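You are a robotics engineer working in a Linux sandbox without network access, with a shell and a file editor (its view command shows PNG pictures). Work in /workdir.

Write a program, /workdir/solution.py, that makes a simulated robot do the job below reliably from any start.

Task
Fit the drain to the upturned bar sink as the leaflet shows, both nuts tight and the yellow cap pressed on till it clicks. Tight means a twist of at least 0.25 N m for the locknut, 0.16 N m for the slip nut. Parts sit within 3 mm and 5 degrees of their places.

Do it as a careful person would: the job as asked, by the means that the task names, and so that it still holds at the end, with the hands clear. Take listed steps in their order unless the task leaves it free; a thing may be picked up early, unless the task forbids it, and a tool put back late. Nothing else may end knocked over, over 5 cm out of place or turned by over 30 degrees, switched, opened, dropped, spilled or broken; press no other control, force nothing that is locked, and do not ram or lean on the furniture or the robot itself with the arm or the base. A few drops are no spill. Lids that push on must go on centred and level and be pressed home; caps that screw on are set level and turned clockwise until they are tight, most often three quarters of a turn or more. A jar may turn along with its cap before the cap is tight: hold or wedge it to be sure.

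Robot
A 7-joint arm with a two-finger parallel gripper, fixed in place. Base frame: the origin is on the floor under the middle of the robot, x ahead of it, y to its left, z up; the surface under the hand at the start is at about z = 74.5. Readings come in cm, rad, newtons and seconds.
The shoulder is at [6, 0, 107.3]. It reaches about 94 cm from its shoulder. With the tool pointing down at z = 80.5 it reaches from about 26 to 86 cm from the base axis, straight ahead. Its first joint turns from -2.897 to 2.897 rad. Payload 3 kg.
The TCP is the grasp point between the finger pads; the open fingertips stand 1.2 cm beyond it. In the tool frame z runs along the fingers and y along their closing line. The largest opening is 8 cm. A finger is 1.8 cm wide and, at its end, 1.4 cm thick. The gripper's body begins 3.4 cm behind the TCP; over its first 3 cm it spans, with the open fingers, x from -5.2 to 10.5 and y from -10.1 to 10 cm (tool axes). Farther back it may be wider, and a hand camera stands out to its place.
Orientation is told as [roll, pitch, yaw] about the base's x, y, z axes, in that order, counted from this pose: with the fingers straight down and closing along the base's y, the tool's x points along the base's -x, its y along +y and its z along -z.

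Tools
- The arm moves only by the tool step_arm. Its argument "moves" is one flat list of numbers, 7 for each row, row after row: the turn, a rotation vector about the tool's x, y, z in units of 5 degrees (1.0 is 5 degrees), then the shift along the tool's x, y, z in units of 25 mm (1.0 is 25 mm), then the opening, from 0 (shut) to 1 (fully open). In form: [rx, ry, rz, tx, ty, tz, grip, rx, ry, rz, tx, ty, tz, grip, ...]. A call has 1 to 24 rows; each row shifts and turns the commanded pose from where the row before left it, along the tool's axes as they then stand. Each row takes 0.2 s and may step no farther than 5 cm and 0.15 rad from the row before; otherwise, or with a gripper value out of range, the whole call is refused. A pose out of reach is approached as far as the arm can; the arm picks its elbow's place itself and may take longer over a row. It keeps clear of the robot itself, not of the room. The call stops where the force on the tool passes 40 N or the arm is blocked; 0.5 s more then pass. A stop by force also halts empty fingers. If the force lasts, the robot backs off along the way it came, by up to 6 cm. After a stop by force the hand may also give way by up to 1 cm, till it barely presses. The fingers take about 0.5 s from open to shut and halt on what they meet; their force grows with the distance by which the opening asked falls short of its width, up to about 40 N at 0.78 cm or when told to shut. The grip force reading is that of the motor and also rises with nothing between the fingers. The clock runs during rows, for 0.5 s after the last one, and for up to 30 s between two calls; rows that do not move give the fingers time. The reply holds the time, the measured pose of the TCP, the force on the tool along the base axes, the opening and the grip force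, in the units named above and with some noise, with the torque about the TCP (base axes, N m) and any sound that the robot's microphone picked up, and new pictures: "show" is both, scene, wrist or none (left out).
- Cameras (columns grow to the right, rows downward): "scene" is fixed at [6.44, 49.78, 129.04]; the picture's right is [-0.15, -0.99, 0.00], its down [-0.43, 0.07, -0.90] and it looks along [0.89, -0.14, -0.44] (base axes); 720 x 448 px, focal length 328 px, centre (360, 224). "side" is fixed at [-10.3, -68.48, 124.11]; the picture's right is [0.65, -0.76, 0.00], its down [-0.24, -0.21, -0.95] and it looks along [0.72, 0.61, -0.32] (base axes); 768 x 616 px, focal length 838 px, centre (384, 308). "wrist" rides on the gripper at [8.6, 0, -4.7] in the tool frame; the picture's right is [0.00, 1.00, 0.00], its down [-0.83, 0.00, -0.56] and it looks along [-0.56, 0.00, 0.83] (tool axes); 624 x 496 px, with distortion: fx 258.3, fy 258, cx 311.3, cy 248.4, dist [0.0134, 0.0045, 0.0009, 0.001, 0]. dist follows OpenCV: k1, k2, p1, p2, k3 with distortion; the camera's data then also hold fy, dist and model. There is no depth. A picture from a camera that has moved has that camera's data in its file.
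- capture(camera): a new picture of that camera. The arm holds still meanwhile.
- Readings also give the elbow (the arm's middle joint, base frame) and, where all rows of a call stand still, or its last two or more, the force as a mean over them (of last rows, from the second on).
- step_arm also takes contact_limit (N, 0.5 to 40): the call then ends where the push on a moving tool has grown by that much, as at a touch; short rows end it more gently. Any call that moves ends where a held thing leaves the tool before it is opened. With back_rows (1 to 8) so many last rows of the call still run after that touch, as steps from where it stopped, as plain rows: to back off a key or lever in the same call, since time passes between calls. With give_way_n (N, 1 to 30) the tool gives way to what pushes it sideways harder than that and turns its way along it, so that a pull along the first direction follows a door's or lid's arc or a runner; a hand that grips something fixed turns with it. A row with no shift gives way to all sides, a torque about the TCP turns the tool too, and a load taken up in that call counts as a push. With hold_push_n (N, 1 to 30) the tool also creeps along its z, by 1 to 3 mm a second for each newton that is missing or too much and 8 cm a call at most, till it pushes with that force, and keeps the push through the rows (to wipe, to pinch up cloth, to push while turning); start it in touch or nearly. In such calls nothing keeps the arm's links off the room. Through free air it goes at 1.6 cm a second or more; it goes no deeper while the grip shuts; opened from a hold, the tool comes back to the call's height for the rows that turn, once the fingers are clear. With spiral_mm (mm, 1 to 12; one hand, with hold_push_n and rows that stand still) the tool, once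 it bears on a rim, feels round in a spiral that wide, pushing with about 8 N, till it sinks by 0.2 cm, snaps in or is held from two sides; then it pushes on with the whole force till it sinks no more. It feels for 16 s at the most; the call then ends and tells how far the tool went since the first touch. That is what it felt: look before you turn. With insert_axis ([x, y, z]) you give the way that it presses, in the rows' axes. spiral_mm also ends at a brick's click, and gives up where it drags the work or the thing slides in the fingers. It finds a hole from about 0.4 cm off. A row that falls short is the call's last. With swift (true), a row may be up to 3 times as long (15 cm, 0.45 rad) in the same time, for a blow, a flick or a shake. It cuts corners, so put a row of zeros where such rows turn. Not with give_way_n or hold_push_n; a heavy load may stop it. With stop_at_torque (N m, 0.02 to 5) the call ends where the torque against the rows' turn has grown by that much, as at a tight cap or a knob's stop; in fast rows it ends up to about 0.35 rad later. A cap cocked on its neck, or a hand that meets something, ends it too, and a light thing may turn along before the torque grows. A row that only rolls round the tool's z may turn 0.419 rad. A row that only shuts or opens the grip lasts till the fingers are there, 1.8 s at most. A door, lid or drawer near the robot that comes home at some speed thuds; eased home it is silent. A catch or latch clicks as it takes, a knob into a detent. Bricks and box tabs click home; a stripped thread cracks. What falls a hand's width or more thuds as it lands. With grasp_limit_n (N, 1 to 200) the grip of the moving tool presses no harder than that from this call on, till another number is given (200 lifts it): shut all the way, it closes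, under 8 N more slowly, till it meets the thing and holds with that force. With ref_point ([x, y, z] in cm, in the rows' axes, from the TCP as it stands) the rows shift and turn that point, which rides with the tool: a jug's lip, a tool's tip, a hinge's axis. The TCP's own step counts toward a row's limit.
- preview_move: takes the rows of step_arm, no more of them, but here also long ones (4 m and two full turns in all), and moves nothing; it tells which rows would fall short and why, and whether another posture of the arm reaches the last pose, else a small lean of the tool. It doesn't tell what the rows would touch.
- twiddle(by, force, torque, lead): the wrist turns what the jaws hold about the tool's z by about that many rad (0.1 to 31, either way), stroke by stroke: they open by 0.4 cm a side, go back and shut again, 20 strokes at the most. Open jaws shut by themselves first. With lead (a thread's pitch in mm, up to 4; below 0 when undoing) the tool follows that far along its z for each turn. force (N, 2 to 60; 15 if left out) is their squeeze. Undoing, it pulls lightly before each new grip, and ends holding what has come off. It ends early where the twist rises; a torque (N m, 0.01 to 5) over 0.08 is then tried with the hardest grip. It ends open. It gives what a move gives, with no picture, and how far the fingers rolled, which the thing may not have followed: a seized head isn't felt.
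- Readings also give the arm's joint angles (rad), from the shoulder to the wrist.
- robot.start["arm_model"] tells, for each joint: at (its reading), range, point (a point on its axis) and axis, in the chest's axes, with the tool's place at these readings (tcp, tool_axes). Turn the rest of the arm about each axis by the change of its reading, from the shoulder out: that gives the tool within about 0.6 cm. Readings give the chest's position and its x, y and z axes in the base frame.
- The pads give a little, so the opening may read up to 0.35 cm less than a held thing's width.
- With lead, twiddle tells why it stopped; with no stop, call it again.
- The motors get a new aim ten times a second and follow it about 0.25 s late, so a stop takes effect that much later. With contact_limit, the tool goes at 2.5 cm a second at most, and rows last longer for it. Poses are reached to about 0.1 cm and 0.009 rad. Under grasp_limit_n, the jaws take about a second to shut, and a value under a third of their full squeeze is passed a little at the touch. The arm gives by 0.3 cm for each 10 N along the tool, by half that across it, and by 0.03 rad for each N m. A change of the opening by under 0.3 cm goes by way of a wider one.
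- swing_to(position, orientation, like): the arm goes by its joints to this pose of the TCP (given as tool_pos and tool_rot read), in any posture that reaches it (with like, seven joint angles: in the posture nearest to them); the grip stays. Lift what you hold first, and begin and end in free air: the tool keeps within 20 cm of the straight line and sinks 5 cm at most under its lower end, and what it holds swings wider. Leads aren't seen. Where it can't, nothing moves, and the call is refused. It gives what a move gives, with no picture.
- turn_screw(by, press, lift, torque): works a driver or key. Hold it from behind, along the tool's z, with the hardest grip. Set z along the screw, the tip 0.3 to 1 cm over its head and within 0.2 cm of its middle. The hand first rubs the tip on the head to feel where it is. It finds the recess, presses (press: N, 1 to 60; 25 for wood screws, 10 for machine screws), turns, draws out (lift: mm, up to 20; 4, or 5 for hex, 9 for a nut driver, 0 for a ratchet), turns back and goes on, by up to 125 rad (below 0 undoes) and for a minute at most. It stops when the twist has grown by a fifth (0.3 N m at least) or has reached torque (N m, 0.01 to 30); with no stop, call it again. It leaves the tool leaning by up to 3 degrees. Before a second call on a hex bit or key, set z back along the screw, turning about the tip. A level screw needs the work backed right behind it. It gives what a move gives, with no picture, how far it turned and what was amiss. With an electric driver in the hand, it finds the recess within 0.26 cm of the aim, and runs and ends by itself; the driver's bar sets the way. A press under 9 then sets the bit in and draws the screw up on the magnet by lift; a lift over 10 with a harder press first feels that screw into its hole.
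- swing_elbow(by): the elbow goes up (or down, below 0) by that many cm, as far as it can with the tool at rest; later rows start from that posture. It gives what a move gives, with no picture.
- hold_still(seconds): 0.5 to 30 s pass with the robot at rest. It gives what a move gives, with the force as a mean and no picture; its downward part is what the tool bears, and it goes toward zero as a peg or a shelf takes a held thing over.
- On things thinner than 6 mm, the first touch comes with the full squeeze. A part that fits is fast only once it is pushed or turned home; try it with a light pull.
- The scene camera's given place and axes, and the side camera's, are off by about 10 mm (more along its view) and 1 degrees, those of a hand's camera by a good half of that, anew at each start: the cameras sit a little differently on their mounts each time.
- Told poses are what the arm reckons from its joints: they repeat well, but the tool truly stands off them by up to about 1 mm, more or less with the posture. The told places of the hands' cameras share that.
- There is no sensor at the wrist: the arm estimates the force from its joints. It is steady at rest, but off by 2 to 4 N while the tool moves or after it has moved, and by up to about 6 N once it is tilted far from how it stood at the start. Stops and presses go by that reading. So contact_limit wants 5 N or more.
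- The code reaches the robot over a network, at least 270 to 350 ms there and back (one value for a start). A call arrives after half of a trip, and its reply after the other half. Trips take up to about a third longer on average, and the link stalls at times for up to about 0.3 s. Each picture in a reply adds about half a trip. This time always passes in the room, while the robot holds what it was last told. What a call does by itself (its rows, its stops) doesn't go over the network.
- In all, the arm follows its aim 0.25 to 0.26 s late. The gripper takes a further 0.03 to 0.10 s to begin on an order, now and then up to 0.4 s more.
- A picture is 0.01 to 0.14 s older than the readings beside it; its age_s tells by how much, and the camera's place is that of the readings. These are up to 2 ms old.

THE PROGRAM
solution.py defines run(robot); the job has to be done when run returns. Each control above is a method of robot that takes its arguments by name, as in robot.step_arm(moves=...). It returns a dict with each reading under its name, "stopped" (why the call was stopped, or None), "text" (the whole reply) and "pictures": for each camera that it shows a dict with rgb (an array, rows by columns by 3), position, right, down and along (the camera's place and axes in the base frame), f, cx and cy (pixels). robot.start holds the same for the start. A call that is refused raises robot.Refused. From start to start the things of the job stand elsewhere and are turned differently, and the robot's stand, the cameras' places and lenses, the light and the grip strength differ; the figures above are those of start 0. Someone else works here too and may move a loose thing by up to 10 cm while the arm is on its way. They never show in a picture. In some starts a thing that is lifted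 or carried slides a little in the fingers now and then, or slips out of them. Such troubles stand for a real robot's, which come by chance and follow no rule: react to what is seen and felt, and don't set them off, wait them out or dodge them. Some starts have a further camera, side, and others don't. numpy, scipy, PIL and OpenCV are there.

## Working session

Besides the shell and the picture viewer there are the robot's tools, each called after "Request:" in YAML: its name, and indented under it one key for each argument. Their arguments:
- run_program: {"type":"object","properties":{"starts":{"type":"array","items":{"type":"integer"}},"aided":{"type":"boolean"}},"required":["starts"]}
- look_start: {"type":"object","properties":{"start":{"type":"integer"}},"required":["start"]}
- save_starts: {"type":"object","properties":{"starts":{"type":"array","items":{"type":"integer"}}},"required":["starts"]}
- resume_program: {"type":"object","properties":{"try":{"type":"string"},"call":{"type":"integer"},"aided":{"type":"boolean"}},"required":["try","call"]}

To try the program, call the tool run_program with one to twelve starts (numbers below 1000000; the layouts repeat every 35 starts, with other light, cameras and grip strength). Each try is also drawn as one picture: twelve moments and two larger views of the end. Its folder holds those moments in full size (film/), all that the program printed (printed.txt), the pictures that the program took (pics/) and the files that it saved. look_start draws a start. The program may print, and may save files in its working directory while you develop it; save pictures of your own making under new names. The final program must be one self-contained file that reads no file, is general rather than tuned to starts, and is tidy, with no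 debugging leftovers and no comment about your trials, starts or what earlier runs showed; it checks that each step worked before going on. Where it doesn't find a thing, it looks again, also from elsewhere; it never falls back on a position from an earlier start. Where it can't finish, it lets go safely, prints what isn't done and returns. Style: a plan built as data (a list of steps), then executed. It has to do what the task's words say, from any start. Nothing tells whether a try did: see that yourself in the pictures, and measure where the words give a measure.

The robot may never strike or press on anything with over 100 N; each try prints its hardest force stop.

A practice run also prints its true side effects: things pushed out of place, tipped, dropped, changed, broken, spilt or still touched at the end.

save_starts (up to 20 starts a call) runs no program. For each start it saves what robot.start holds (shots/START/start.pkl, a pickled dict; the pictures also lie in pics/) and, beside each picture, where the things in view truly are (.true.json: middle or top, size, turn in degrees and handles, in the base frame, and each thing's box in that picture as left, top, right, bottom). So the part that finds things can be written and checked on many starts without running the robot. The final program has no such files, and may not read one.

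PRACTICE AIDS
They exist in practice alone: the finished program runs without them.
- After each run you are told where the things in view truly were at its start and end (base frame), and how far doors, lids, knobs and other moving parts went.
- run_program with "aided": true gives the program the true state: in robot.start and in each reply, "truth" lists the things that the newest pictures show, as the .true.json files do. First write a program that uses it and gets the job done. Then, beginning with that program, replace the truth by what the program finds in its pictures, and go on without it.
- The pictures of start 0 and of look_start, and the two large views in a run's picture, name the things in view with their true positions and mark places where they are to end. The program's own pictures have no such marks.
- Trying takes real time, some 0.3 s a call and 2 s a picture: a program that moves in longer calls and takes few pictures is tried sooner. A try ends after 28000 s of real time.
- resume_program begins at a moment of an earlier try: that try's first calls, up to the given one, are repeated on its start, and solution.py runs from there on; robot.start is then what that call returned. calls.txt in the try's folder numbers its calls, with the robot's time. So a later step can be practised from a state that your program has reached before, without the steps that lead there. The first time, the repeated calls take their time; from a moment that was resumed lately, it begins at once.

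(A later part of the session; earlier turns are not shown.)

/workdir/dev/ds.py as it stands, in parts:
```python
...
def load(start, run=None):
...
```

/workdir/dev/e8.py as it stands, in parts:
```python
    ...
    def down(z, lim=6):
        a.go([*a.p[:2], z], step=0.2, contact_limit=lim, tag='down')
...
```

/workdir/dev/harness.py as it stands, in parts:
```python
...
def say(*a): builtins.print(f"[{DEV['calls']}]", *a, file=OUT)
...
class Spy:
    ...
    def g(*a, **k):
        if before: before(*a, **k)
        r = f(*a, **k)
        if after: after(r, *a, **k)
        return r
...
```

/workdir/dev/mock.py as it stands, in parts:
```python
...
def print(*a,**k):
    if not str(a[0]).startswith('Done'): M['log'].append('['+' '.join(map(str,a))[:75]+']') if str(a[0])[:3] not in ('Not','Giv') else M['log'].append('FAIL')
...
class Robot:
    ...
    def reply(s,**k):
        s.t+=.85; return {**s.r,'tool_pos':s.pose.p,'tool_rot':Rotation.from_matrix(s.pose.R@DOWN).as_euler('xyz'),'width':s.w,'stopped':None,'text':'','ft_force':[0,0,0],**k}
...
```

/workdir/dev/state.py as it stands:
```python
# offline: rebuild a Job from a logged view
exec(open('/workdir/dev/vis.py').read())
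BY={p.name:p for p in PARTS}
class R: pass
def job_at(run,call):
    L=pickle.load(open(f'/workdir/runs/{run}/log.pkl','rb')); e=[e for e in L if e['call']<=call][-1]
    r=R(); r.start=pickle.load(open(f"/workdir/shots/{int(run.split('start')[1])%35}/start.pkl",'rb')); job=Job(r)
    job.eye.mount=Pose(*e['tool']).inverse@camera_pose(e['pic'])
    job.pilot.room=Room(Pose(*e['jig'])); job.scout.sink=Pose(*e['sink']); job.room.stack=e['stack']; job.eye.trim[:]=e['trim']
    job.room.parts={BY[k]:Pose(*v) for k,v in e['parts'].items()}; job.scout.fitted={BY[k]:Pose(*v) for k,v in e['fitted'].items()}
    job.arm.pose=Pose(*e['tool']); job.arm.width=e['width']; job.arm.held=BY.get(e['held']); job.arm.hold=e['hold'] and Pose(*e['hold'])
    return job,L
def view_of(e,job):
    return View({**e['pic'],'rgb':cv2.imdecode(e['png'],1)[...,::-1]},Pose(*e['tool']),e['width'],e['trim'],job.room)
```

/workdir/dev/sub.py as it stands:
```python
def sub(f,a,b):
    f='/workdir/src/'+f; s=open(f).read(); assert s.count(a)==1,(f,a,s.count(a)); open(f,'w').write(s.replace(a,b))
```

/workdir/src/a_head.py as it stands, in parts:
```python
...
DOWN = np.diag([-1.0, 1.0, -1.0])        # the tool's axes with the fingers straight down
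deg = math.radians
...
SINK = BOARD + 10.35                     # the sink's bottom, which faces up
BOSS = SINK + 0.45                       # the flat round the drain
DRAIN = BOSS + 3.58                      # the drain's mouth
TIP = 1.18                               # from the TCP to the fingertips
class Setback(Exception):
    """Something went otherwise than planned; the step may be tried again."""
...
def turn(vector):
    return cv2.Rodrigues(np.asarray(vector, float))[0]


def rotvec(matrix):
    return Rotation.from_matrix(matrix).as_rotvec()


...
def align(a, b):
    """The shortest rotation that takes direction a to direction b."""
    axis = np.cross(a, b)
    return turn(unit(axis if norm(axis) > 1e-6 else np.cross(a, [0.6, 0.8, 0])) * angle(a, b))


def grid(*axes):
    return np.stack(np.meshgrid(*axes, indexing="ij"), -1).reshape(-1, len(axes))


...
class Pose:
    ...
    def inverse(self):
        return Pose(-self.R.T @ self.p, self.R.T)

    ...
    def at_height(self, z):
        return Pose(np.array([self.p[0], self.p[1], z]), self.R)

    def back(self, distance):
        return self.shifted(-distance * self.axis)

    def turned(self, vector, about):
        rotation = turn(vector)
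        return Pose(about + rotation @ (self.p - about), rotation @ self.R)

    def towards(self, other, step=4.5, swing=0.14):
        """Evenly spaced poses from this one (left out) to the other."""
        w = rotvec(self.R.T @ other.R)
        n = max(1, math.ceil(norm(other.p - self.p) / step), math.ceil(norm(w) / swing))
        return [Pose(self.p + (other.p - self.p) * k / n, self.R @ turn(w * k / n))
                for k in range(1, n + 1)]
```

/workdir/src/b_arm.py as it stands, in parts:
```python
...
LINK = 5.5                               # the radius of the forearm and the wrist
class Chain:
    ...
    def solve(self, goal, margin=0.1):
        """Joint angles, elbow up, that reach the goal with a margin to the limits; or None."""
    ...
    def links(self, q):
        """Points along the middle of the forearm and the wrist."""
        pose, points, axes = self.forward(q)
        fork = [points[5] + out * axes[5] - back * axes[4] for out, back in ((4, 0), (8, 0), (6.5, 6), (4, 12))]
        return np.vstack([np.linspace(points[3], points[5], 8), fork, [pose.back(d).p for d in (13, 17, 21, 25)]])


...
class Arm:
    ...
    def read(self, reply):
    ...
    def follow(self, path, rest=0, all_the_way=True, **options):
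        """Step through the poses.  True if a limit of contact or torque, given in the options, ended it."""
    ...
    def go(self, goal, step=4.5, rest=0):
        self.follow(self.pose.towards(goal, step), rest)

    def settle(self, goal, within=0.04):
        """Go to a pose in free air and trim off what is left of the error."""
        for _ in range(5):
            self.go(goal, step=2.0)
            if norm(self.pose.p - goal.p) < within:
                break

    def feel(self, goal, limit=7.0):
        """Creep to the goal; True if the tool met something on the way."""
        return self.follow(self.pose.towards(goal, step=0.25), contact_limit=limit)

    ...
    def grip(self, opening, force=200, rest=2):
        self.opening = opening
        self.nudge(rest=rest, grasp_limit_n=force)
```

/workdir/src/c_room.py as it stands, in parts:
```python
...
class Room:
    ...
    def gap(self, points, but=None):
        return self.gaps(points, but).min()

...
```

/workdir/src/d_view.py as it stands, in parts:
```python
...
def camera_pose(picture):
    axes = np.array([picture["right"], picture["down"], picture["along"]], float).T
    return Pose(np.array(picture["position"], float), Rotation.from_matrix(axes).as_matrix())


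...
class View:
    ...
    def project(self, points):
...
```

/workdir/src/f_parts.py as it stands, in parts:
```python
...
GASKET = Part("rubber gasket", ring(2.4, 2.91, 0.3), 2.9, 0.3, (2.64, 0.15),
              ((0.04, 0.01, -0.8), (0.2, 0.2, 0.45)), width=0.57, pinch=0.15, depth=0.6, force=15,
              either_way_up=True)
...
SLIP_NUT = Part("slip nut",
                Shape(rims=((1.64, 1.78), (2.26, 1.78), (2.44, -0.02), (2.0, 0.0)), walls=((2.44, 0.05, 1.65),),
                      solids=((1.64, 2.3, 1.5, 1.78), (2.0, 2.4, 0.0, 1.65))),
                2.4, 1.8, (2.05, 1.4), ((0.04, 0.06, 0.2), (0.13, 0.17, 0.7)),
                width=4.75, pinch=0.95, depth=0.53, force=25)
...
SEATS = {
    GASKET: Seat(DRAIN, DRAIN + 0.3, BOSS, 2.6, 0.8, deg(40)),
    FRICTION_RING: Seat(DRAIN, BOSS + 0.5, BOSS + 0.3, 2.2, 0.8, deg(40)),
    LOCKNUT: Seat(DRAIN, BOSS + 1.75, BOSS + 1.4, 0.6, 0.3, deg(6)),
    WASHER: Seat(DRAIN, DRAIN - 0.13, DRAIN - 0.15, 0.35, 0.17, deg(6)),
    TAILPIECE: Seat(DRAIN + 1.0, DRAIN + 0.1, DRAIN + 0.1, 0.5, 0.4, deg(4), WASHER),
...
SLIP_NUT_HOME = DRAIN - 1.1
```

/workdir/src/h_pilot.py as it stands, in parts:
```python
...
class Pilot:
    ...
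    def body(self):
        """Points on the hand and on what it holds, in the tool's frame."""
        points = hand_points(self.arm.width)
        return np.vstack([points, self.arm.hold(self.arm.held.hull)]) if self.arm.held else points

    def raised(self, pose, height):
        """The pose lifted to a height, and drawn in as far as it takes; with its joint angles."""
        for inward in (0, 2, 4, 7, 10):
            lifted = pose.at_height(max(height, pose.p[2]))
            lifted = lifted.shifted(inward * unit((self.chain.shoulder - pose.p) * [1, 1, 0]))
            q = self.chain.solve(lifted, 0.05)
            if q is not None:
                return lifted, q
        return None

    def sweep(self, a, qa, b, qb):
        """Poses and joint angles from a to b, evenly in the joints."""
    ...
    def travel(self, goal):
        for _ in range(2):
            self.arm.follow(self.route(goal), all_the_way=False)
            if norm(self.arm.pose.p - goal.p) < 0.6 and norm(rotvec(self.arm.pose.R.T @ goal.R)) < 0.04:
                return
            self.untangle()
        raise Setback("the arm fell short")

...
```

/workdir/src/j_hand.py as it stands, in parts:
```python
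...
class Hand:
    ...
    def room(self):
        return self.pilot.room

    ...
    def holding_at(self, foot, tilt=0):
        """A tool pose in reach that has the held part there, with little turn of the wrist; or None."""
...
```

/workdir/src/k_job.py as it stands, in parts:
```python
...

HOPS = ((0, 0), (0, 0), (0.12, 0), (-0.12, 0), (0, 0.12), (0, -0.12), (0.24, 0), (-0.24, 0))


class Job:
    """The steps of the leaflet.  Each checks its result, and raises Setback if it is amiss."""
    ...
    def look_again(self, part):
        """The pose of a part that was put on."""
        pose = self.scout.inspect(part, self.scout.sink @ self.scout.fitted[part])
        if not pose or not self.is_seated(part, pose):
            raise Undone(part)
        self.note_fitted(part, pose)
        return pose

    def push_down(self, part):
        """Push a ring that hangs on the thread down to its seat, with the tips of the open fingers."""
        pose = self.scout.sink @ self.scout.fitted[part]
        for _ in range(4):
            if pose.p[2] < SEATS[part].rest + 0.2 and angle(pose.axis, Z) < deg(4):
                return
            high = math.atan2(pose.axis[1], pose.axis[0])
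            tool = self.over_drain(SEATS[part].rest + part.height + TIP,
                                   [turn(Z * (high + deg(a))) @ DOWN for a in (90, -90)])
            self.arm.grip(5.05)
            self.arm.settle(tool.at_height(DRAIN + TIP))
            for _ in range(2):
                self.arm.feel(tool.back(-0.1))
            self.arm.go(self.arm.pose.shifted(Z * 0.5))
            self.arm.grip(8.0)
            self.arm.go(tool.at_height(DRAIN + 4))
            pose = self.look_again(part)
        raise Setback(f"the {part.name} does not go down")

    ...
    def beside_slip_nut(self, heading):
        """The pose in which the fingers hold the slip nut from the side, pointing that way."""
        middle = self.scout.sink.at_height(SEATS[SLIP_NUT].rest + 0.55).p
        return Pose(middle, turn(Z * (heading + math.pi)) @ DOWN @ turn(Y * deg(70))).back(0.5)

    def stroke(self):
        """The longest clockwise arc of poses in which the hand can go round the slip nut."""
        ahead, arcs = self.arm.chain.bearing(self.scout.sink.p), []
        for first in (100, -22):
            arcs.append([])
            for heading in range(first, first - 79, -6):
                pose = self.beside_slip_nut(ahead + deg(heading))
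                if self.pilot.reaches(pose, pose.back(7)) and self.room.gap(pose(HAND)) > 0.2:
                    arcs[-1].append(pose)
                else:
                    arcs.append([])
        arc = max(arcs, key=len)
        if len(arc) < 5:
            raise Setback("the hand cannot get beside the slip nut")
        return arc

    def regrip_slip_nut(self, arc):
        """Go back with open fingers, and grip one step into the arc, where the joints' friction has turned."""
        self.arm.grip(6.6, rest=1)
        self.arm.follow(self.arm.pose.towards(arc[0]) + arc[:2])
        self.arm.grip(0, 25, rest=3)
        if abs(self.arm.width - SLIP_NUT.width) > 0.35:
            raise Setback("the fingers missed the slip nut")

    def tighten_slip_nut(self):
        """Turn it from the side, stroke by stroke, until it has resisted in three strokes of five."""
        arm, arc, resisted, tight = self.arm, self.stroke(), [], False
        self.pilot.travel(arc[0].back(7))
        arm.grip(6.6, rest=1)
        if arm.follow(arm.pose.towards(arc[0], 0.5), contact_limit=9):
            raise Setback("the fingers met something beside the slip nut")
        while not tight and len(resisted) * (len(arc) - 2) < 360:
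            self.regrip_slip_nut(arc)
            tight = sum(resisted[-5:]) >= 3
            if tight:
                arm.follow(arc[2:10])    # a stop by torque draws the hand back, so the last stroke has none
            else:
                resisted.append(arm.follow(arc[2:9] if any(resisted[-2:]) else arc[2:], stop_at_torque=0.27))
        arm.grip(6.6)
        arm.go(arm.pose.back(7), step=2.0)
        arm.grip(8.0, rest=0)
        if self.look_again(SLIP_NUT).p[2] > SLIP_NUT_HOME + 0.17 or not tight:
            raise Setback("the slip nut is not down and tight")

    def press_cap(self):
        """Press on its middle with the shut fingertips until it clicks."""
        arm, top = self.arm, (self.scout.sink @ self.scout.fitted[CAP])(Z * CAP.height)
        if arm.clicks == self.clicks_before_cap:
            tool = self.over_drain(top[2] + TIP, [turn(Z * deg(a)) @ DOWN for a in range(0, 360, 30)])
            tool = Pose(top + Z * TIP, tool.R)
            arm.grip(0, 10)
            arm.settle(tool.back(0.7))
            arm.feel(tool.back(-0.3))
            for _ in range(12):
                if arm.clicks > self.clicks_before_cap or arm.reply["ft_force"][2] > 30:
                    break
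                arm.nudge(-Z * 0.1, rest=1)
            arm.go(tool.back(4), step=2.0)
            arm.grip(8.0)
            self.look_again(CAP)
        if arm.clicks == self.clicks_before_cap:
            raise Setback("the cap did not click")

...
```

View /tmp/m.png

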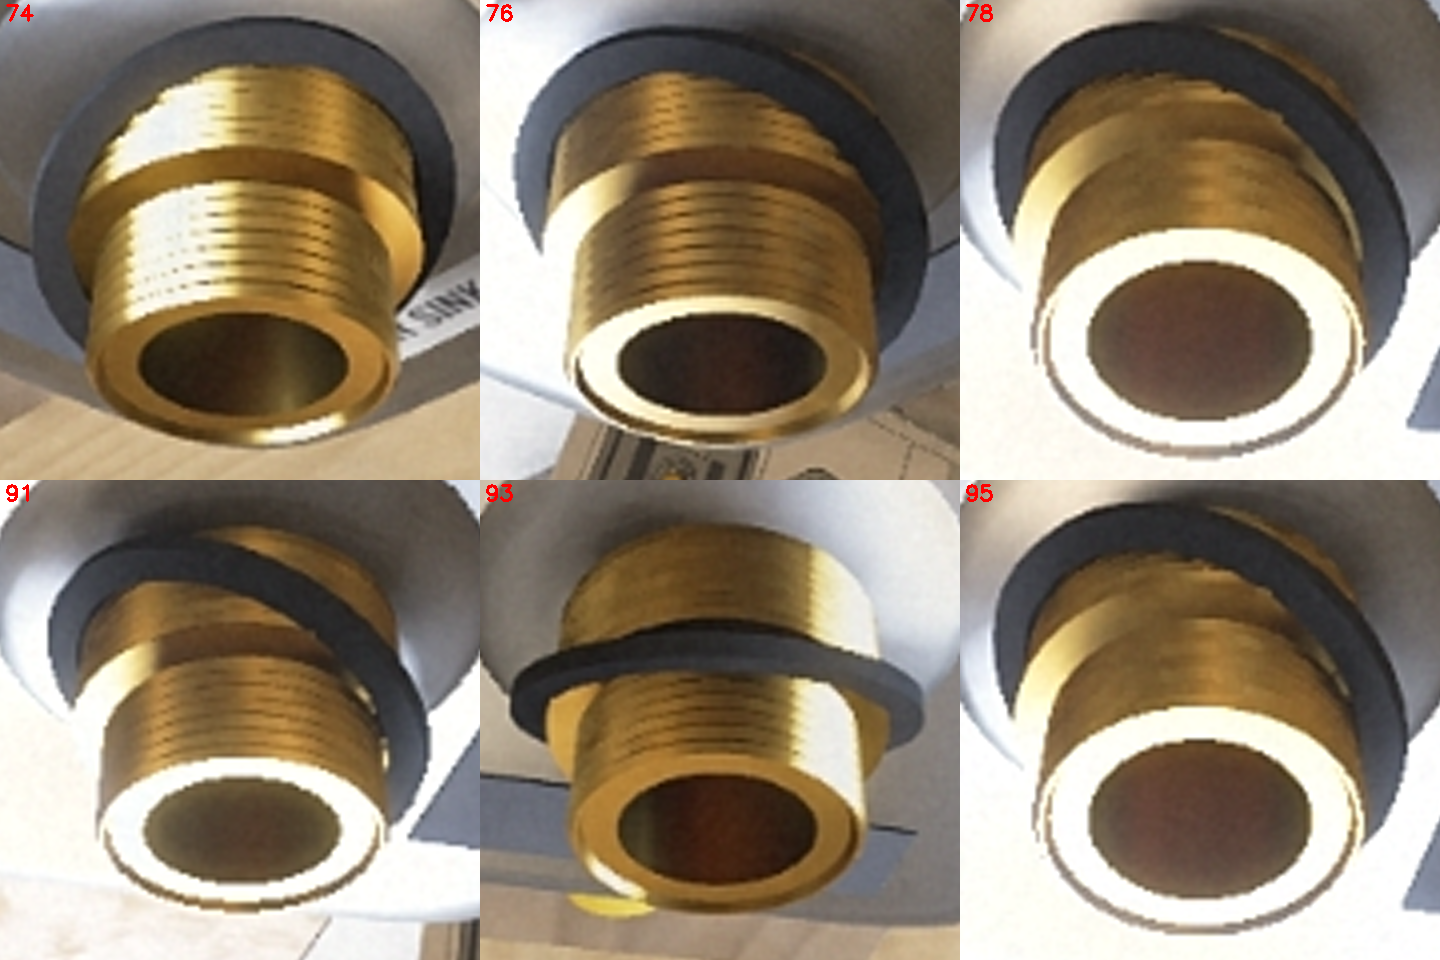

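```bash
cd /workdir/dev; python3 - <<'E'
from sub import sub
sub('a_head.py','''DRAIN = BOSS + 3.58 ''','''SHOULDER = BOSS + 1.85                   # the top of the drain's wider thread
DRAIN = BOSS + 3.58 ''')
sub('k_job.py','''            self.arm.grip(5.05)
            self.arm.settle(tool.at_height(DRAIN + TIP))
            for _ in range(2):
''','''            hooked = pose(part.hull)[:, 2].max() > SHOULDER + 0.2
            self.arm.grip(4.25 if hooked else 5.05)
            self.arm.settle(tool.at_height(DRAIN + TIP + 0.3))
            if hooked:                   # the opening fingers draw it off the shoulder
                self.arm.feel(tool.at_height(SHOULDER + TIP))
                self.arm.grip(5.2)
            for _ in range(2):
''')
old=open('../src/k_job.py').read()
a=old.index('    def tighten_slip_nut(self):'); b=old.index('    def press_cap(self):')
new='''    def twists(self, arc):
        """Go along the arc, and yield the torque about the drain at each of its poses."""
        for pose in arc:
            self.arm.follow([pose])
            yield self.arm.reply["wrist_torque"][2]

    def turn_till_tight(self, arc):
        """Stroke on until the twist, less that of the empty hand, has been too high for too long to be noise."""
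        self.rewind(arc)
        idle, excess = list(self.twists(arc[2:])), 0.0
        for stroke in range(math.ceil(3 * math.tau / STROKE_STEP / len(idle))):
            self.regrip_slip_nut(arc, 25 + max(0, stroke * len(idle) / 4 - 20))
            for twist, zero in zip(self.twists(arc[2:]), idle):
                excess = max(0.0, excess + twist - zero - SLIP_NUT_TWIST)
                if excess > 1.2:
                    return True
        return False

    def tighten_slip_nut(self):
        """Run it down from the side, stroke by stroke; then tighten it, and see that it is down."""
        arm, arc = self.arm, self.stroke()
        turns = ((self.scout.sink @ self.scout.fitted[SLIP_NUT]).p[2] - SLIP_NUT_HOME) / 0.24
        self.pilot.travel(arc[0].back(7))
        arm.grip(6.6, rest=1)
        if arm.follow(arm.pose.towards(arc[0], 0.5), contact_limit=9):
            raise Setback("the fingers met something beside the slip nut")
        for _ in range(int(min(turns, 2.8) * math.tau / STROKE_STEP / len(arc[2:]))):
            self.regrip_slip_nut(arc, 25)
            arm.follow(arc[2:])
        tight = self.turn_till_tight(arc)
        arm.grip(6.6)
        arm.go(arm.pose.back(7), step=2.0)
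        arm.grip(8.0, rest=0)
        if self.look_again(SLIP_NUT).p[2] > SLIP_NUT_HOME + 0.17 or not tight:
            raise Setback("the slip nut is not down and tight")

'''
open('../src/k_job.py','w').write(old[:a]+new+old[b:])
sub('k_job.py','''    def regrip_slip_nut(self, arc):
        """Go back with open fingers, and grip one step into the arc, where the joints' friction has turned."""
        self.arm.grip(6.6, rest=1)
        self.arm.follow(self.arm.pose.towards(arc[0]) + arc[:2])
        self.arm.grip(0, 25, rest=3)
''','''    def rewind(self, arc):
        """Go back with open fingers, and one step into the arc, where the joints' friction has turned."""
        self.arm.grip(6.6, rest=1)
        self.arm.follow(self.arm.pose.towards(arc[0]) + arc[:2])

    def regrip_slip_nut(self, arc, force):
        self.rewind(arc)
        self.arm.grip(0, force, rest=3)
''')
sub('k_job.py','''            for heading in range(first, first - 79, -6):
                pose = self.beside_slip_nut(ahead + deg(heading))
''','''            for step in range(14):
                pose = self.beside_slip_nut(ahead + deg(first) - step * STROKE_STEP)
''')
sub('k_job.py','''(-0.24, 0))
''','''(-0.24, 0))
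STROKE_STEP = deg(6)
SLIP_NUT_TWIST = 0.16                    # N m
''')
sub('k_job.py','''            for twist, zero in zip(self.twists(arc[2:]), idle):
''','''            for twist, zero in zip(self.twists(arc[2:]), idle):
''')
E
cat >> harness.py <<'E'
_tw = Job.twists
def twists(job, arc):
    got = []
    try:
        for t in _tw(job, arc): got.append(t); yield t
    finally: say('twists mean %.2f' % np.mean(got), got, 'grip', job.arm.reply['grasp_force'])
Job.twists = twists
E
cd ..; cat > dev/x3.py <<'E'
RESUME = ('035_start80', 76)
def EXPERIMENT(job): job.push_down(GASKET)
E
dev/build dev/x3.py
```

```text
1940 solution.py
```

Request:
resume_program:
  try: "runs/035_start80"
  call: 76
  aided: true

```text
start 80: the program ran to its end; ended at 206 s after 17 calls; force stops 0; side effects: none; picture: runs/037_start80/film.png
truly, at the start (base frame, cm): rubber gasket middle [37.1, 54.1, 76.6], turned -45.0 degrees; friction ring middle [43.8, 60.8, 76.6], turned -45.0 degrees; flanged washer middle [62.6, 16.4, 75.1], turned -9.0 degrees; tailpiece middle [46.7, 31.3, 78.7], turned 40.0 degrees; locknut middle [33.7, 66.3, 76.2], turned 19.0 degrees; slip nut middle [73.4, 14.3, 75.4], turned -138.0 degrees; test cap middle [72.9, 30.6, 76.5], turned -28.0 degrees
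truly, at the end (base frame, cm): rubber gasket middle [55.8, 46.0, 86.6], turned -49.0 degrees; friction ring middle [43.8, 60.8, 76.6], turned -45.0 degrees; flanged washer middle [62.6, 16.4, 75.1], turned -9.0 degrees; tailpiece middle [46.7, 31.3, 78.7], turned 40.0 degrees; locknut middle [33.7, 66.3, 76.2], turned 19.0 degrees; slip nut middle [73.4, 14.3, 75.4], turned -138.0 degrees; test cap middle [72.9, 30.6, 76.5], turned -28.0 degrees; bar sink middle [55.9, 46.0, 82.9], turned -45.0 degrees; sink jig board middle [55.9, 46.0, 75.7], turned -45.0 degrees; drain leaflet middle [52.1, 87.9, 87.8], turned -47.0 degrees
ABORT
```

```bash
cd /workdir; cut -c1-160 $(ls -d runs/*_start80 | tail -1)/out.txt | head -40
```

```text
[78] sink q 0.94 [55.87, 46.02, 86.04] [55.9, 46.0]
[79]   . step_ [55.93, 46.09, 94.07] F [-1.2, -0.6, -1.4] Tz 0.04 w 4.27
[84]   . step_ [55.85, 46.03, 89.54] F [0.3, -0.1, -0.1] Tz 0.26 w 5.16
[86]   . step_ [55.9, 46.01, 87.99] F [-0.3, -0.1, 0.8] Tz 0.18 w 5.16 TOUCH
[88]   . step_ [55.89, 46.04, 88.41] F [-1.1, -0.4, -0.7] Tz 0.0 w 7.97
[91] sink q 0.95 [55.89, 46.06, 86.07] [55.9, 46.0]
[93] sink q 0.93 [55.88, 46.02, 86.09] [55.9, 46.0]
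[93] inspect rubber gasket q 0.80 [55.78, 46.08, 86.67] tilt 0.4 ERR [-0.02, 0.08, 0.07] truetilt 0
[93] ABORT
[93] END sim 206 s, cpu 3 s, pics 3
```

```bash
cd /workdir; cat > dev/x3.py <<'E'
RESUME = ('032_start3', 102)
def EXPERIMENT(job): job.push_down(GASKET)
E
dev/build dev/x3.py
```

```text
1940 solution.py
```

Request:
resume_program:
  try: "runs/032_start3"
  call: 102
  aided: true

```text
start 3: the program ran to its end; ended at 277 s after 19 calls; force stops 0; side effects: none; picture: runs/038_start3/film.png
truly, at the start (base frame, cm): rubber gasket middle [33.6, 57.6, 76.6], turned -45.0 degrees; friction ring middle [40.3, 64.3, 76.6], turned -45.0 degrees; flanged washer middle [64.1, 36.3, 76.3], turned 137.0 degrees; tailpiece middle [59.2, 19.6, 78.7], turned 25.0 degrees; locknut middle [28.9, 70.2, 76.2], turned 41.0 degrees; slip nut middle [81.4, 40.9, 76.2], turned 107.0 degrees; test cap middle [69.1, 27.9, 76.5], turned 93.0 degrees; bar sink middle [52.3, 49.5, 82.9], turned -45.0 degrees
truly, at the end (base frame, cm): rubber gasket middle [52.3, 49.4, 86.6], turned -40.0 degrees; friction ring middle [40.3, 64.3, 76.6], turned -45.0 degrees; flanged washer middle [64.1, 36.3, 76.3], turned 137.0 degrees; tailpiece middle [59.2, 19.6, 78.7], turned 25.0 degrees; locknut middle [28.9, 70.2, 76.2], turned 41.0 degrees; slip nut middle [85.1, 50.1, 75.4], turned 103.0 degrees; test cap middle [69.1, 27.9, 76.5], turned 93.0 degrees; bar sink middle [52.3, 49.5, 82.9], turned -45.0 degrees; sink jig board middle [52.3, 49.5, 75.7], turned -45.0 degrees; drawer jig board middle [50.6, 47.7, 54.8], turned -45.0 degrees; drain leaflet middle [50.5, 90.6, 87.8], turned -46.0 degrees
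truly, parts that move: blue mailer left front ear turns from 90 (shut) to 0 (open) degrees: -0 at the start, -0 to -0 on the way, -0 at the end
ABORT
```

```bash
cd /workdir; cut -c1-160 $(ls -d runs/*_start3 | tail -1)/out.txt | grep -v "sink q" | head -30; echo "RESUME = ('035_start74', 283)" > dev/x3.py; dev/build dev/x3.py
```

```text
[105]   . step_ [52.33, 49.48, 94.08] F [0.3, 0.3, 1.1] Tz -0.08 w 4.27
[112]   . step_ [52.3, 49.51, 89.54] F [0.7, 0.1, 2.0] Tz -0.02 w 5.18
[116]   . step_ [52.36, 49.5, 88.13] F [0.0, 0.3, 1.3] Tz -0.07 w 7.98
[121] inspect rubber gasket q 0.84 [52.33, 49.43, 86.62] tilt 0.1 ERR [0.03, 0.03, 0.02] truetilt 0
[121] ABORT
[121] END sim 277 s, cpu 3 s, pics 3
1939 solution.py
```

Request:
resume_program:
  try: "runs/035_start74"
  call: 283
  aided: true

```text
start 74: the program ran to its end; ended at 1050 s after 165 calls; force stops 0; side effects: none; picture: runs/039_start74/film.png
truly, at the start (base frame, cm): rubber gasket middle [59.5, 22.0, 76.6], turned -90.0 degrees; friction ring middle [69.0, 22.0, 76.6], turned -90.0 degrees; flanged washer middle [74.7, -20.2, 76.3], turned 166.0 degrees; tailpiece middle [68.3, -30.3, 78.7], turned 147.0 degrees; locknut middle [76.7, 23.5, 76.2], turned -1.0 degrees; slip nut middle [78.8, -28.0, 76.4], turned 165.0 degrees; test cap middle [60.5, -27.0, 76.5], turned 24.0 degrees
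truly, at the end (base frame, cm): rubber gasket middle [67.2, 3.1, 86.6], turned -93.0 degrees; friction ring middle [67.1, 3.1, 86.9], turned -94.0 degrees; tailpiece middle [67.0, 3.1, 94.4], turned 176.0 degrees; locknut middle [67.0, 3.1, 87.5], turned -11.0 degrees; slip nut middle [67.0, 3.1, 89.9], turned -94.0 degrees; test cap middle [67.0, 3.1, 98.3], turned 54.0 degrees; bar sink middle [67.0, 3.1, 82.9], turned -93.0 degrees; sink jig board middle [67.0, 3.1, 75.7], turned -90.0 degrees
```

```bash
cd /workdir; grep -E "twists|##|inspect" $(ls -d runs/*_start74 | tail -1)/out.txt | cut -c1-170
```

```text
[353] twists mean -0.34 [-0.46, -0.46, -0.32, -0.4, -0.37, -0.29, -0.44, -0.31, -0.32, -0.2, -0.25, -0.27] grip 0.1
[368] twists mean -0.40 [-0.42, -0.46, -0.4, -0.33, -0.36, -0.52, -0.46, -0.29, -0.31, -0.29, -0.39, -0.53] grip 22.4
[383] twists mean -0.24 [-0.39, -0.3, -0.35, -0.45, -0.45, -0.25, -0.23, -0.34, -0.16, -0.09, 0.0, 0.11] grip 22.2
[394] twists mean -0.10 [0.08, -0.28, -0.3, -0.01, -0.12, -0.12, -0.13, 0.05] grip 21.8
[402] inspect slip nut q 0.80 [67.04, 3.12, 89.86] tilt 0.4 ERR [0.04, 0.02, -0.04] truetilt 0
[402] ## Done: tighten the slip nut
[407] inspect yellow cap q 0.95 [60.39, -26.85, 76.53] tilt 0.0 ERR [-0.01, 0.05, 0.03] truetilt 0
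[432] inspect yellow cap q 0.90 [66.98, 3.18, 98.27] tilt 0.2 ERR [-0.02, -0.02, -0.03] truetilt 0
[432] ## Done: put the cap on
[447] inspect yellow cap q 0.89 [66.99, 3.15, 98.27] tilt 0.4 ERR [-0.01, 0.05, -0.03] truetilt 0
[447] ## Done: press the cap till it clicks
[448] ## Done: take the hand clear
```

```bash
cd /workdir; for s in 74 81; do W=260 dev/sec 035_start$s "put the locknut on" "tighten the locknut" all | cut -c1-300; done; echo; W=200 dev/sec 035_start71 "have the cap within reach" "put the rubber gasket on" all | head -24;  echo; W=200 dev/sec 035_start77 "stand the tailpiece on" "put the slip nut on" all | head -40
```

```text
[170] ## Done: put the locknut on
[173] recheck q 0.89 [66.94, 3.08, 89.31]
[175]   . twidd [66.92, 3.04, 89.1] F [-0.5, -0.1, -0.9] Tz 0.14 w 7.18 fingers rolled: 6.283 strokes: 3
[177]   . twidd [66.97, 3.07, 88.9] F [-1.2, -1.1, 0.8] Tz -0.09 w 7.18 fingers rolled: 6.283 strokes: 3
[179]   . twidd [66.91, 3.03, 88.71] F [-0.5, 0.0, -0.1] Tz -0.09 w 7.18 fingers rolled: 6.283 strokes: 3
[181]   . twidd [66.95, 3.03, 88.49] F [-0.4, 0.4, 0.1] Tz -0.04 w 7.18 fingers rolled: 6.283 strokes: 3
[183]   . twidd [67.03, 3.11, 88.5] F [-0.5, 0.9, 0.7] Tz 0.01 w 7.18 fingers rolled: 0.192 strokes: 2 stopped: the twist at the wrist rose to the torque asked for
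[184]   . [67.03, 3.11, 88.5] F [-0.6, 0.8, 0.5] Tz 0.0 w 7.97
[190] inspect locknut q 0.79 [67.01, 3.06, 87.47] tilt 0.5 ERR [0.01, 0.06, -0.03] truetilt 0
[190] ## Done: tighten the locknut
[181] ## Done: put the locknut on
[186] recheck q 0.92 [66.99, 2.93, 89.28]
[188]   . twidd [66.99, 2.99, 89.09] F [0.3, 1.4, 0.7] Tz -0.04 w 7.17 fingers rolled: 6.283 strokes: 4
[190]   . twidd [66.93, 2.88, 88.94] F [-1.0, 2.2, 1.4] Tz -0.13 w 7.17 fingers rolled: 6.283 strokes: 4
[192]   . twidd [66.92, 2.87, 88.75] F [-0.3, 1.1, 1.1] Tz 0.0 w 7.17 fingers rolled: 6.283 strokes: 4
[194]   . twidd [66.92, 2.91, 88.59] F [-1.0, 0.5, 1.4] Tz 0.01 w 7.17 fingers rolled: 6.283 strokes: 4
[196]   . twidd [66.99, 2.97, 88.62] F [0.4, 0.0, 1.4] Tz -0.1 w 7.2 fingers rolled: 0.175 strokes: 2 stopped: the twist at the wrist rose to the torque asked for
[197]   . [66.99, 2.97, 88.62] F [0.3, 0.1, 1.3] Tz -0.06 w 7.98
[202] inspect locknut q 0.77 [66.96, 2.95, 87.42] tilt 0.4 ERR [-0.04, -0.05, -0.08] truetilt 0
[202] ## Done: tighten the locknut

[53] ## Done: have the cap within reach
[58] inspect rubber gasket q 0.80 [33.67, 57.59, 76.53] tilt 0.2 ERR [0.07, -0.01, -0.07] truetilt 0
[58] take rubber gasket [33.69, 60.17, 77.84] slant 0.0 shallow True open 1.4 tooltilt 0
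[60]   . [33.74, 60.17, 82.85] F [-1.3, -1.8, -0.3] Tz 0.02 w 1.39
[66] recheck q 0.81 [33.68, 60.14, 77.86]
[67]   . [33.65, 60.17, 77.87] F [-1.0, -0.4, 1.3] Tz 0.03 w 1.39 TOUCH
[69]   . [33.65, 60.14, 77.87] F [0.5, -0.7, 1.4] Tz 0.08 w 0.63 row 1: the force on the tool passed its limit at 40 N (the readings are from after the stop); the c
[69] ## Setback (put the rubber gasket on): the arm was stopped: row 1: the force on the tool passed its limit at 40 N (the readings are from after the stop); 

[258] ## Done: stand the tailpiece on
[262] inspect slip nut q 0.89 [65.65, 21.88, 76.06] tilt 18.5 ERR [0.05, -0.02, -0.04] truetilt 18
[262] take slip nut [65.49, 21.72, 76.73] slant 0 shallow False open 7.0 tooltilt 18
[266]   . [64.39, 20.56, 81.51] F [0.1, -0.1, 0.1] Tz 0.07 w 7.0
[271] recheck q 0.87 [65.48, 21.72, 76.72]
[273]   . [65.46, 21.7, 76.75] F [-0.7, 0.7, 1.4] Tz 0.04 w 4.74
[275] ## Setback (put the slip nut on): there is no clear way for the hand
```

```bash
cd /workdir; cat > /tmp/t.py <<'E'
exec(open('/workdir/dev/state.py').read())
job,L=job_at('035_start77',275); J=[j for j in pickle.load(open('/workdir/runs/035_start77/joints.pkl','rb')) if j[0]<=275]
S=pickle.load(open('/workdir/runs/035_start77/states.pkl','rb')); job.room.leaflet=Pose(*S[258]['leaflet'])
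mk=lambda j:Pose(np.array(j[2]),Rotation.from_euler('xyz',j[3]).as_matrix()@DOWN)
arm=job.arm; g=mk(J[-3]); arm.pose=mk(J[-1]); arm.held=SLIP_NUT; arm.width=4.74
nut=job.room.parts.pop(SLIP_NUT)
alike=Pose(nut.p,nut.R); 
for yaw in range(0,360,15):
    h=g.inverse@nut@Pose(np.zeros(3),turn(Z*deg(yaw)))
    if abs(h.R[1,1]-1)<.02: break
arm.hold=h; print(J[-1][1], arm.pose.p, job.hand.slant)
hover=job.hand.holding_at(job.scout.sink.at_height(SEATS[SLIP_NUT].entry+3).p); print(hover.p, np.degrees(rotvec(arm.pose.R.T@hover.R)), arm.chain.solve(hover))
P=job.pilot; body=P.body(); here=arm.pose; print(job.room.gap(here(body)), job.room.gap(hover(body)))
for height in (0,88,94,100,106,112):
    s,e=P.raised(here,height),P.raised(hover,height)
    if s and e:
        ac,po=P.sweep(*s,*e); path=here.towards(s[0])+ac+[e[0]]+e[0].towards(hover); fine=[p for a,b in zip([here]+path,path) for p in a.towards(b,2,.1)]
        print(height, job.room.gap(np.vstack([p(body) for p in fine])), job.room.gap(np.vstack([arm.chain.links(q) for q in po]))-LINK, s[1].round(2), e[1].round(2))
    else: print(height, bool(s), bool(e))
E
python3 /tmp/t.py
```

```text
[ 0.73   0.644 -0.344  2.005  0.99   0.358  1.669] [65.41 21.73 80.72] 0.05429050773141592
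[ 55.90634666  52.99396175 103.31453063] [  4.83328541 -17.84087259  -0.0713432 ] [ 8.15402140e-01  6.12436095e-01  2.90586498e-06  1.28314012e+00
  3.01197722e-04  1.24514671e+00 -3.37353854e+00]
3.5128733817416324 3.075354114261997
0 -0.7367846699354705 6.795371968480078 [0.37 0.6  0.01 2.06 0.57 0.22 1.94] [ 0.82  0.61  0.    1.28  0.    1.25 -3.37]
88 0.22898930669619 9.067947682501453 [0.37 0.35 0.   2.25 0.47 0.28 2.03] [ 0.82  0.61  0.    1.28  0.    1.25 -3.37]
94 False True
100 False True
106 False True
112 False True
```

```bash
cd /workdir/dev; python3 - <<'E'
from sub import sub
sub('h_pilot.py','''        """The pose lifted to a height, and drawn in as far as it takes; with its joint angles."""
        for inward in (0, 2, 4, 7, 10):
            lifted = pose.at_height(max(height, pose.p[2]))
''','''        """The pose lifted to a height, drawn in and righted as far as it takes; with its joint angles."""
        for righted, inward in grid((0, 0.5, 1), (0, 2, 4, 7, 10)):
            lifted = pose.turned(righted * rotvec(align(pose.axis, -Z)), pose.p).at_height(max(height, pose.p[2]))
''')
E
python3 /tmp/t.py | tail -5; cat > /tmp/sil.py <<'E'
exec(open('/workdir/dev/state.py').read())
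job,L=job_at('035_start81',283); tiles=[]
cand=[e for e in L if e['jig'] is not None and e['call']>30]
def score(e):
    eye=camera_pose(e['pic']); l=job.room.jig.inverse(eye.p); v=view_of(e,job); p=v.project(job.room.jig(np.array([[0,0,86.]])))[0]
    return (l[2]-86)/max(max(abs(l[0]),abs(l[1]))-10,0.1) + (0 if (np.abs(p-v.size/2)<v.size/2-10).all() else 9)
for e in sorted(cand,key=score)[:4]:
    v=view_of(e,job); im=cv2.resize(v.rgb,None,fx=1.5,fy=1.5,interpolation=cv2.INTER_CUBIC)
    for z,col in ((SINK,(255,0,0)),(SINK-2,(0,255,0)),(77,(0,0,255))):
        pts=[]
        for cx,cy,a0 in ((7.1,7.1,0),(-7.1,7.1,90),(-7.1,-7.1,180),(7.1,-7.1,270)):
            pts+=[(cx+3.5*math.cos(deg(a0+a)),cy+3.5*math.sin(deg(a0+a)),z) for a in range(0,91,15)]
        px=(v.project(Pose(*e['sink']).at_height(0)(np.array(pts)))+.5)*1.5
        cv2.polylines(im,[px.astype(np.int32)],True,col,1,cv2.LINE_AA)
    tiles.append(im); print(job.room.jig.inverse(v.eye.p))
cv2.imwrite('/tmp/m.png',np.vstack([np.hstack(tiles[:2]),np.hstack(tiles[2:])])[...,::-1])
E
python3 /tmp/sil.py
```

```text
88 0.22898930669619 9.067947682501453 [0.37 0.35 0.   2.25 0.47 0.28 2.03] [ 0.82  0.61  0.    1.28  0.    1.25 -3.37]
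94 False True
100 False True
106 False True
112 False True
[  4.89865591 -14.88215516 104.23304023]
[-10.97467465  12.55511743  83.10095508]
[ -2.19376358 -11.47022307  98.71282935]
[-27.11296864   2.09060841  83.89157696]
```

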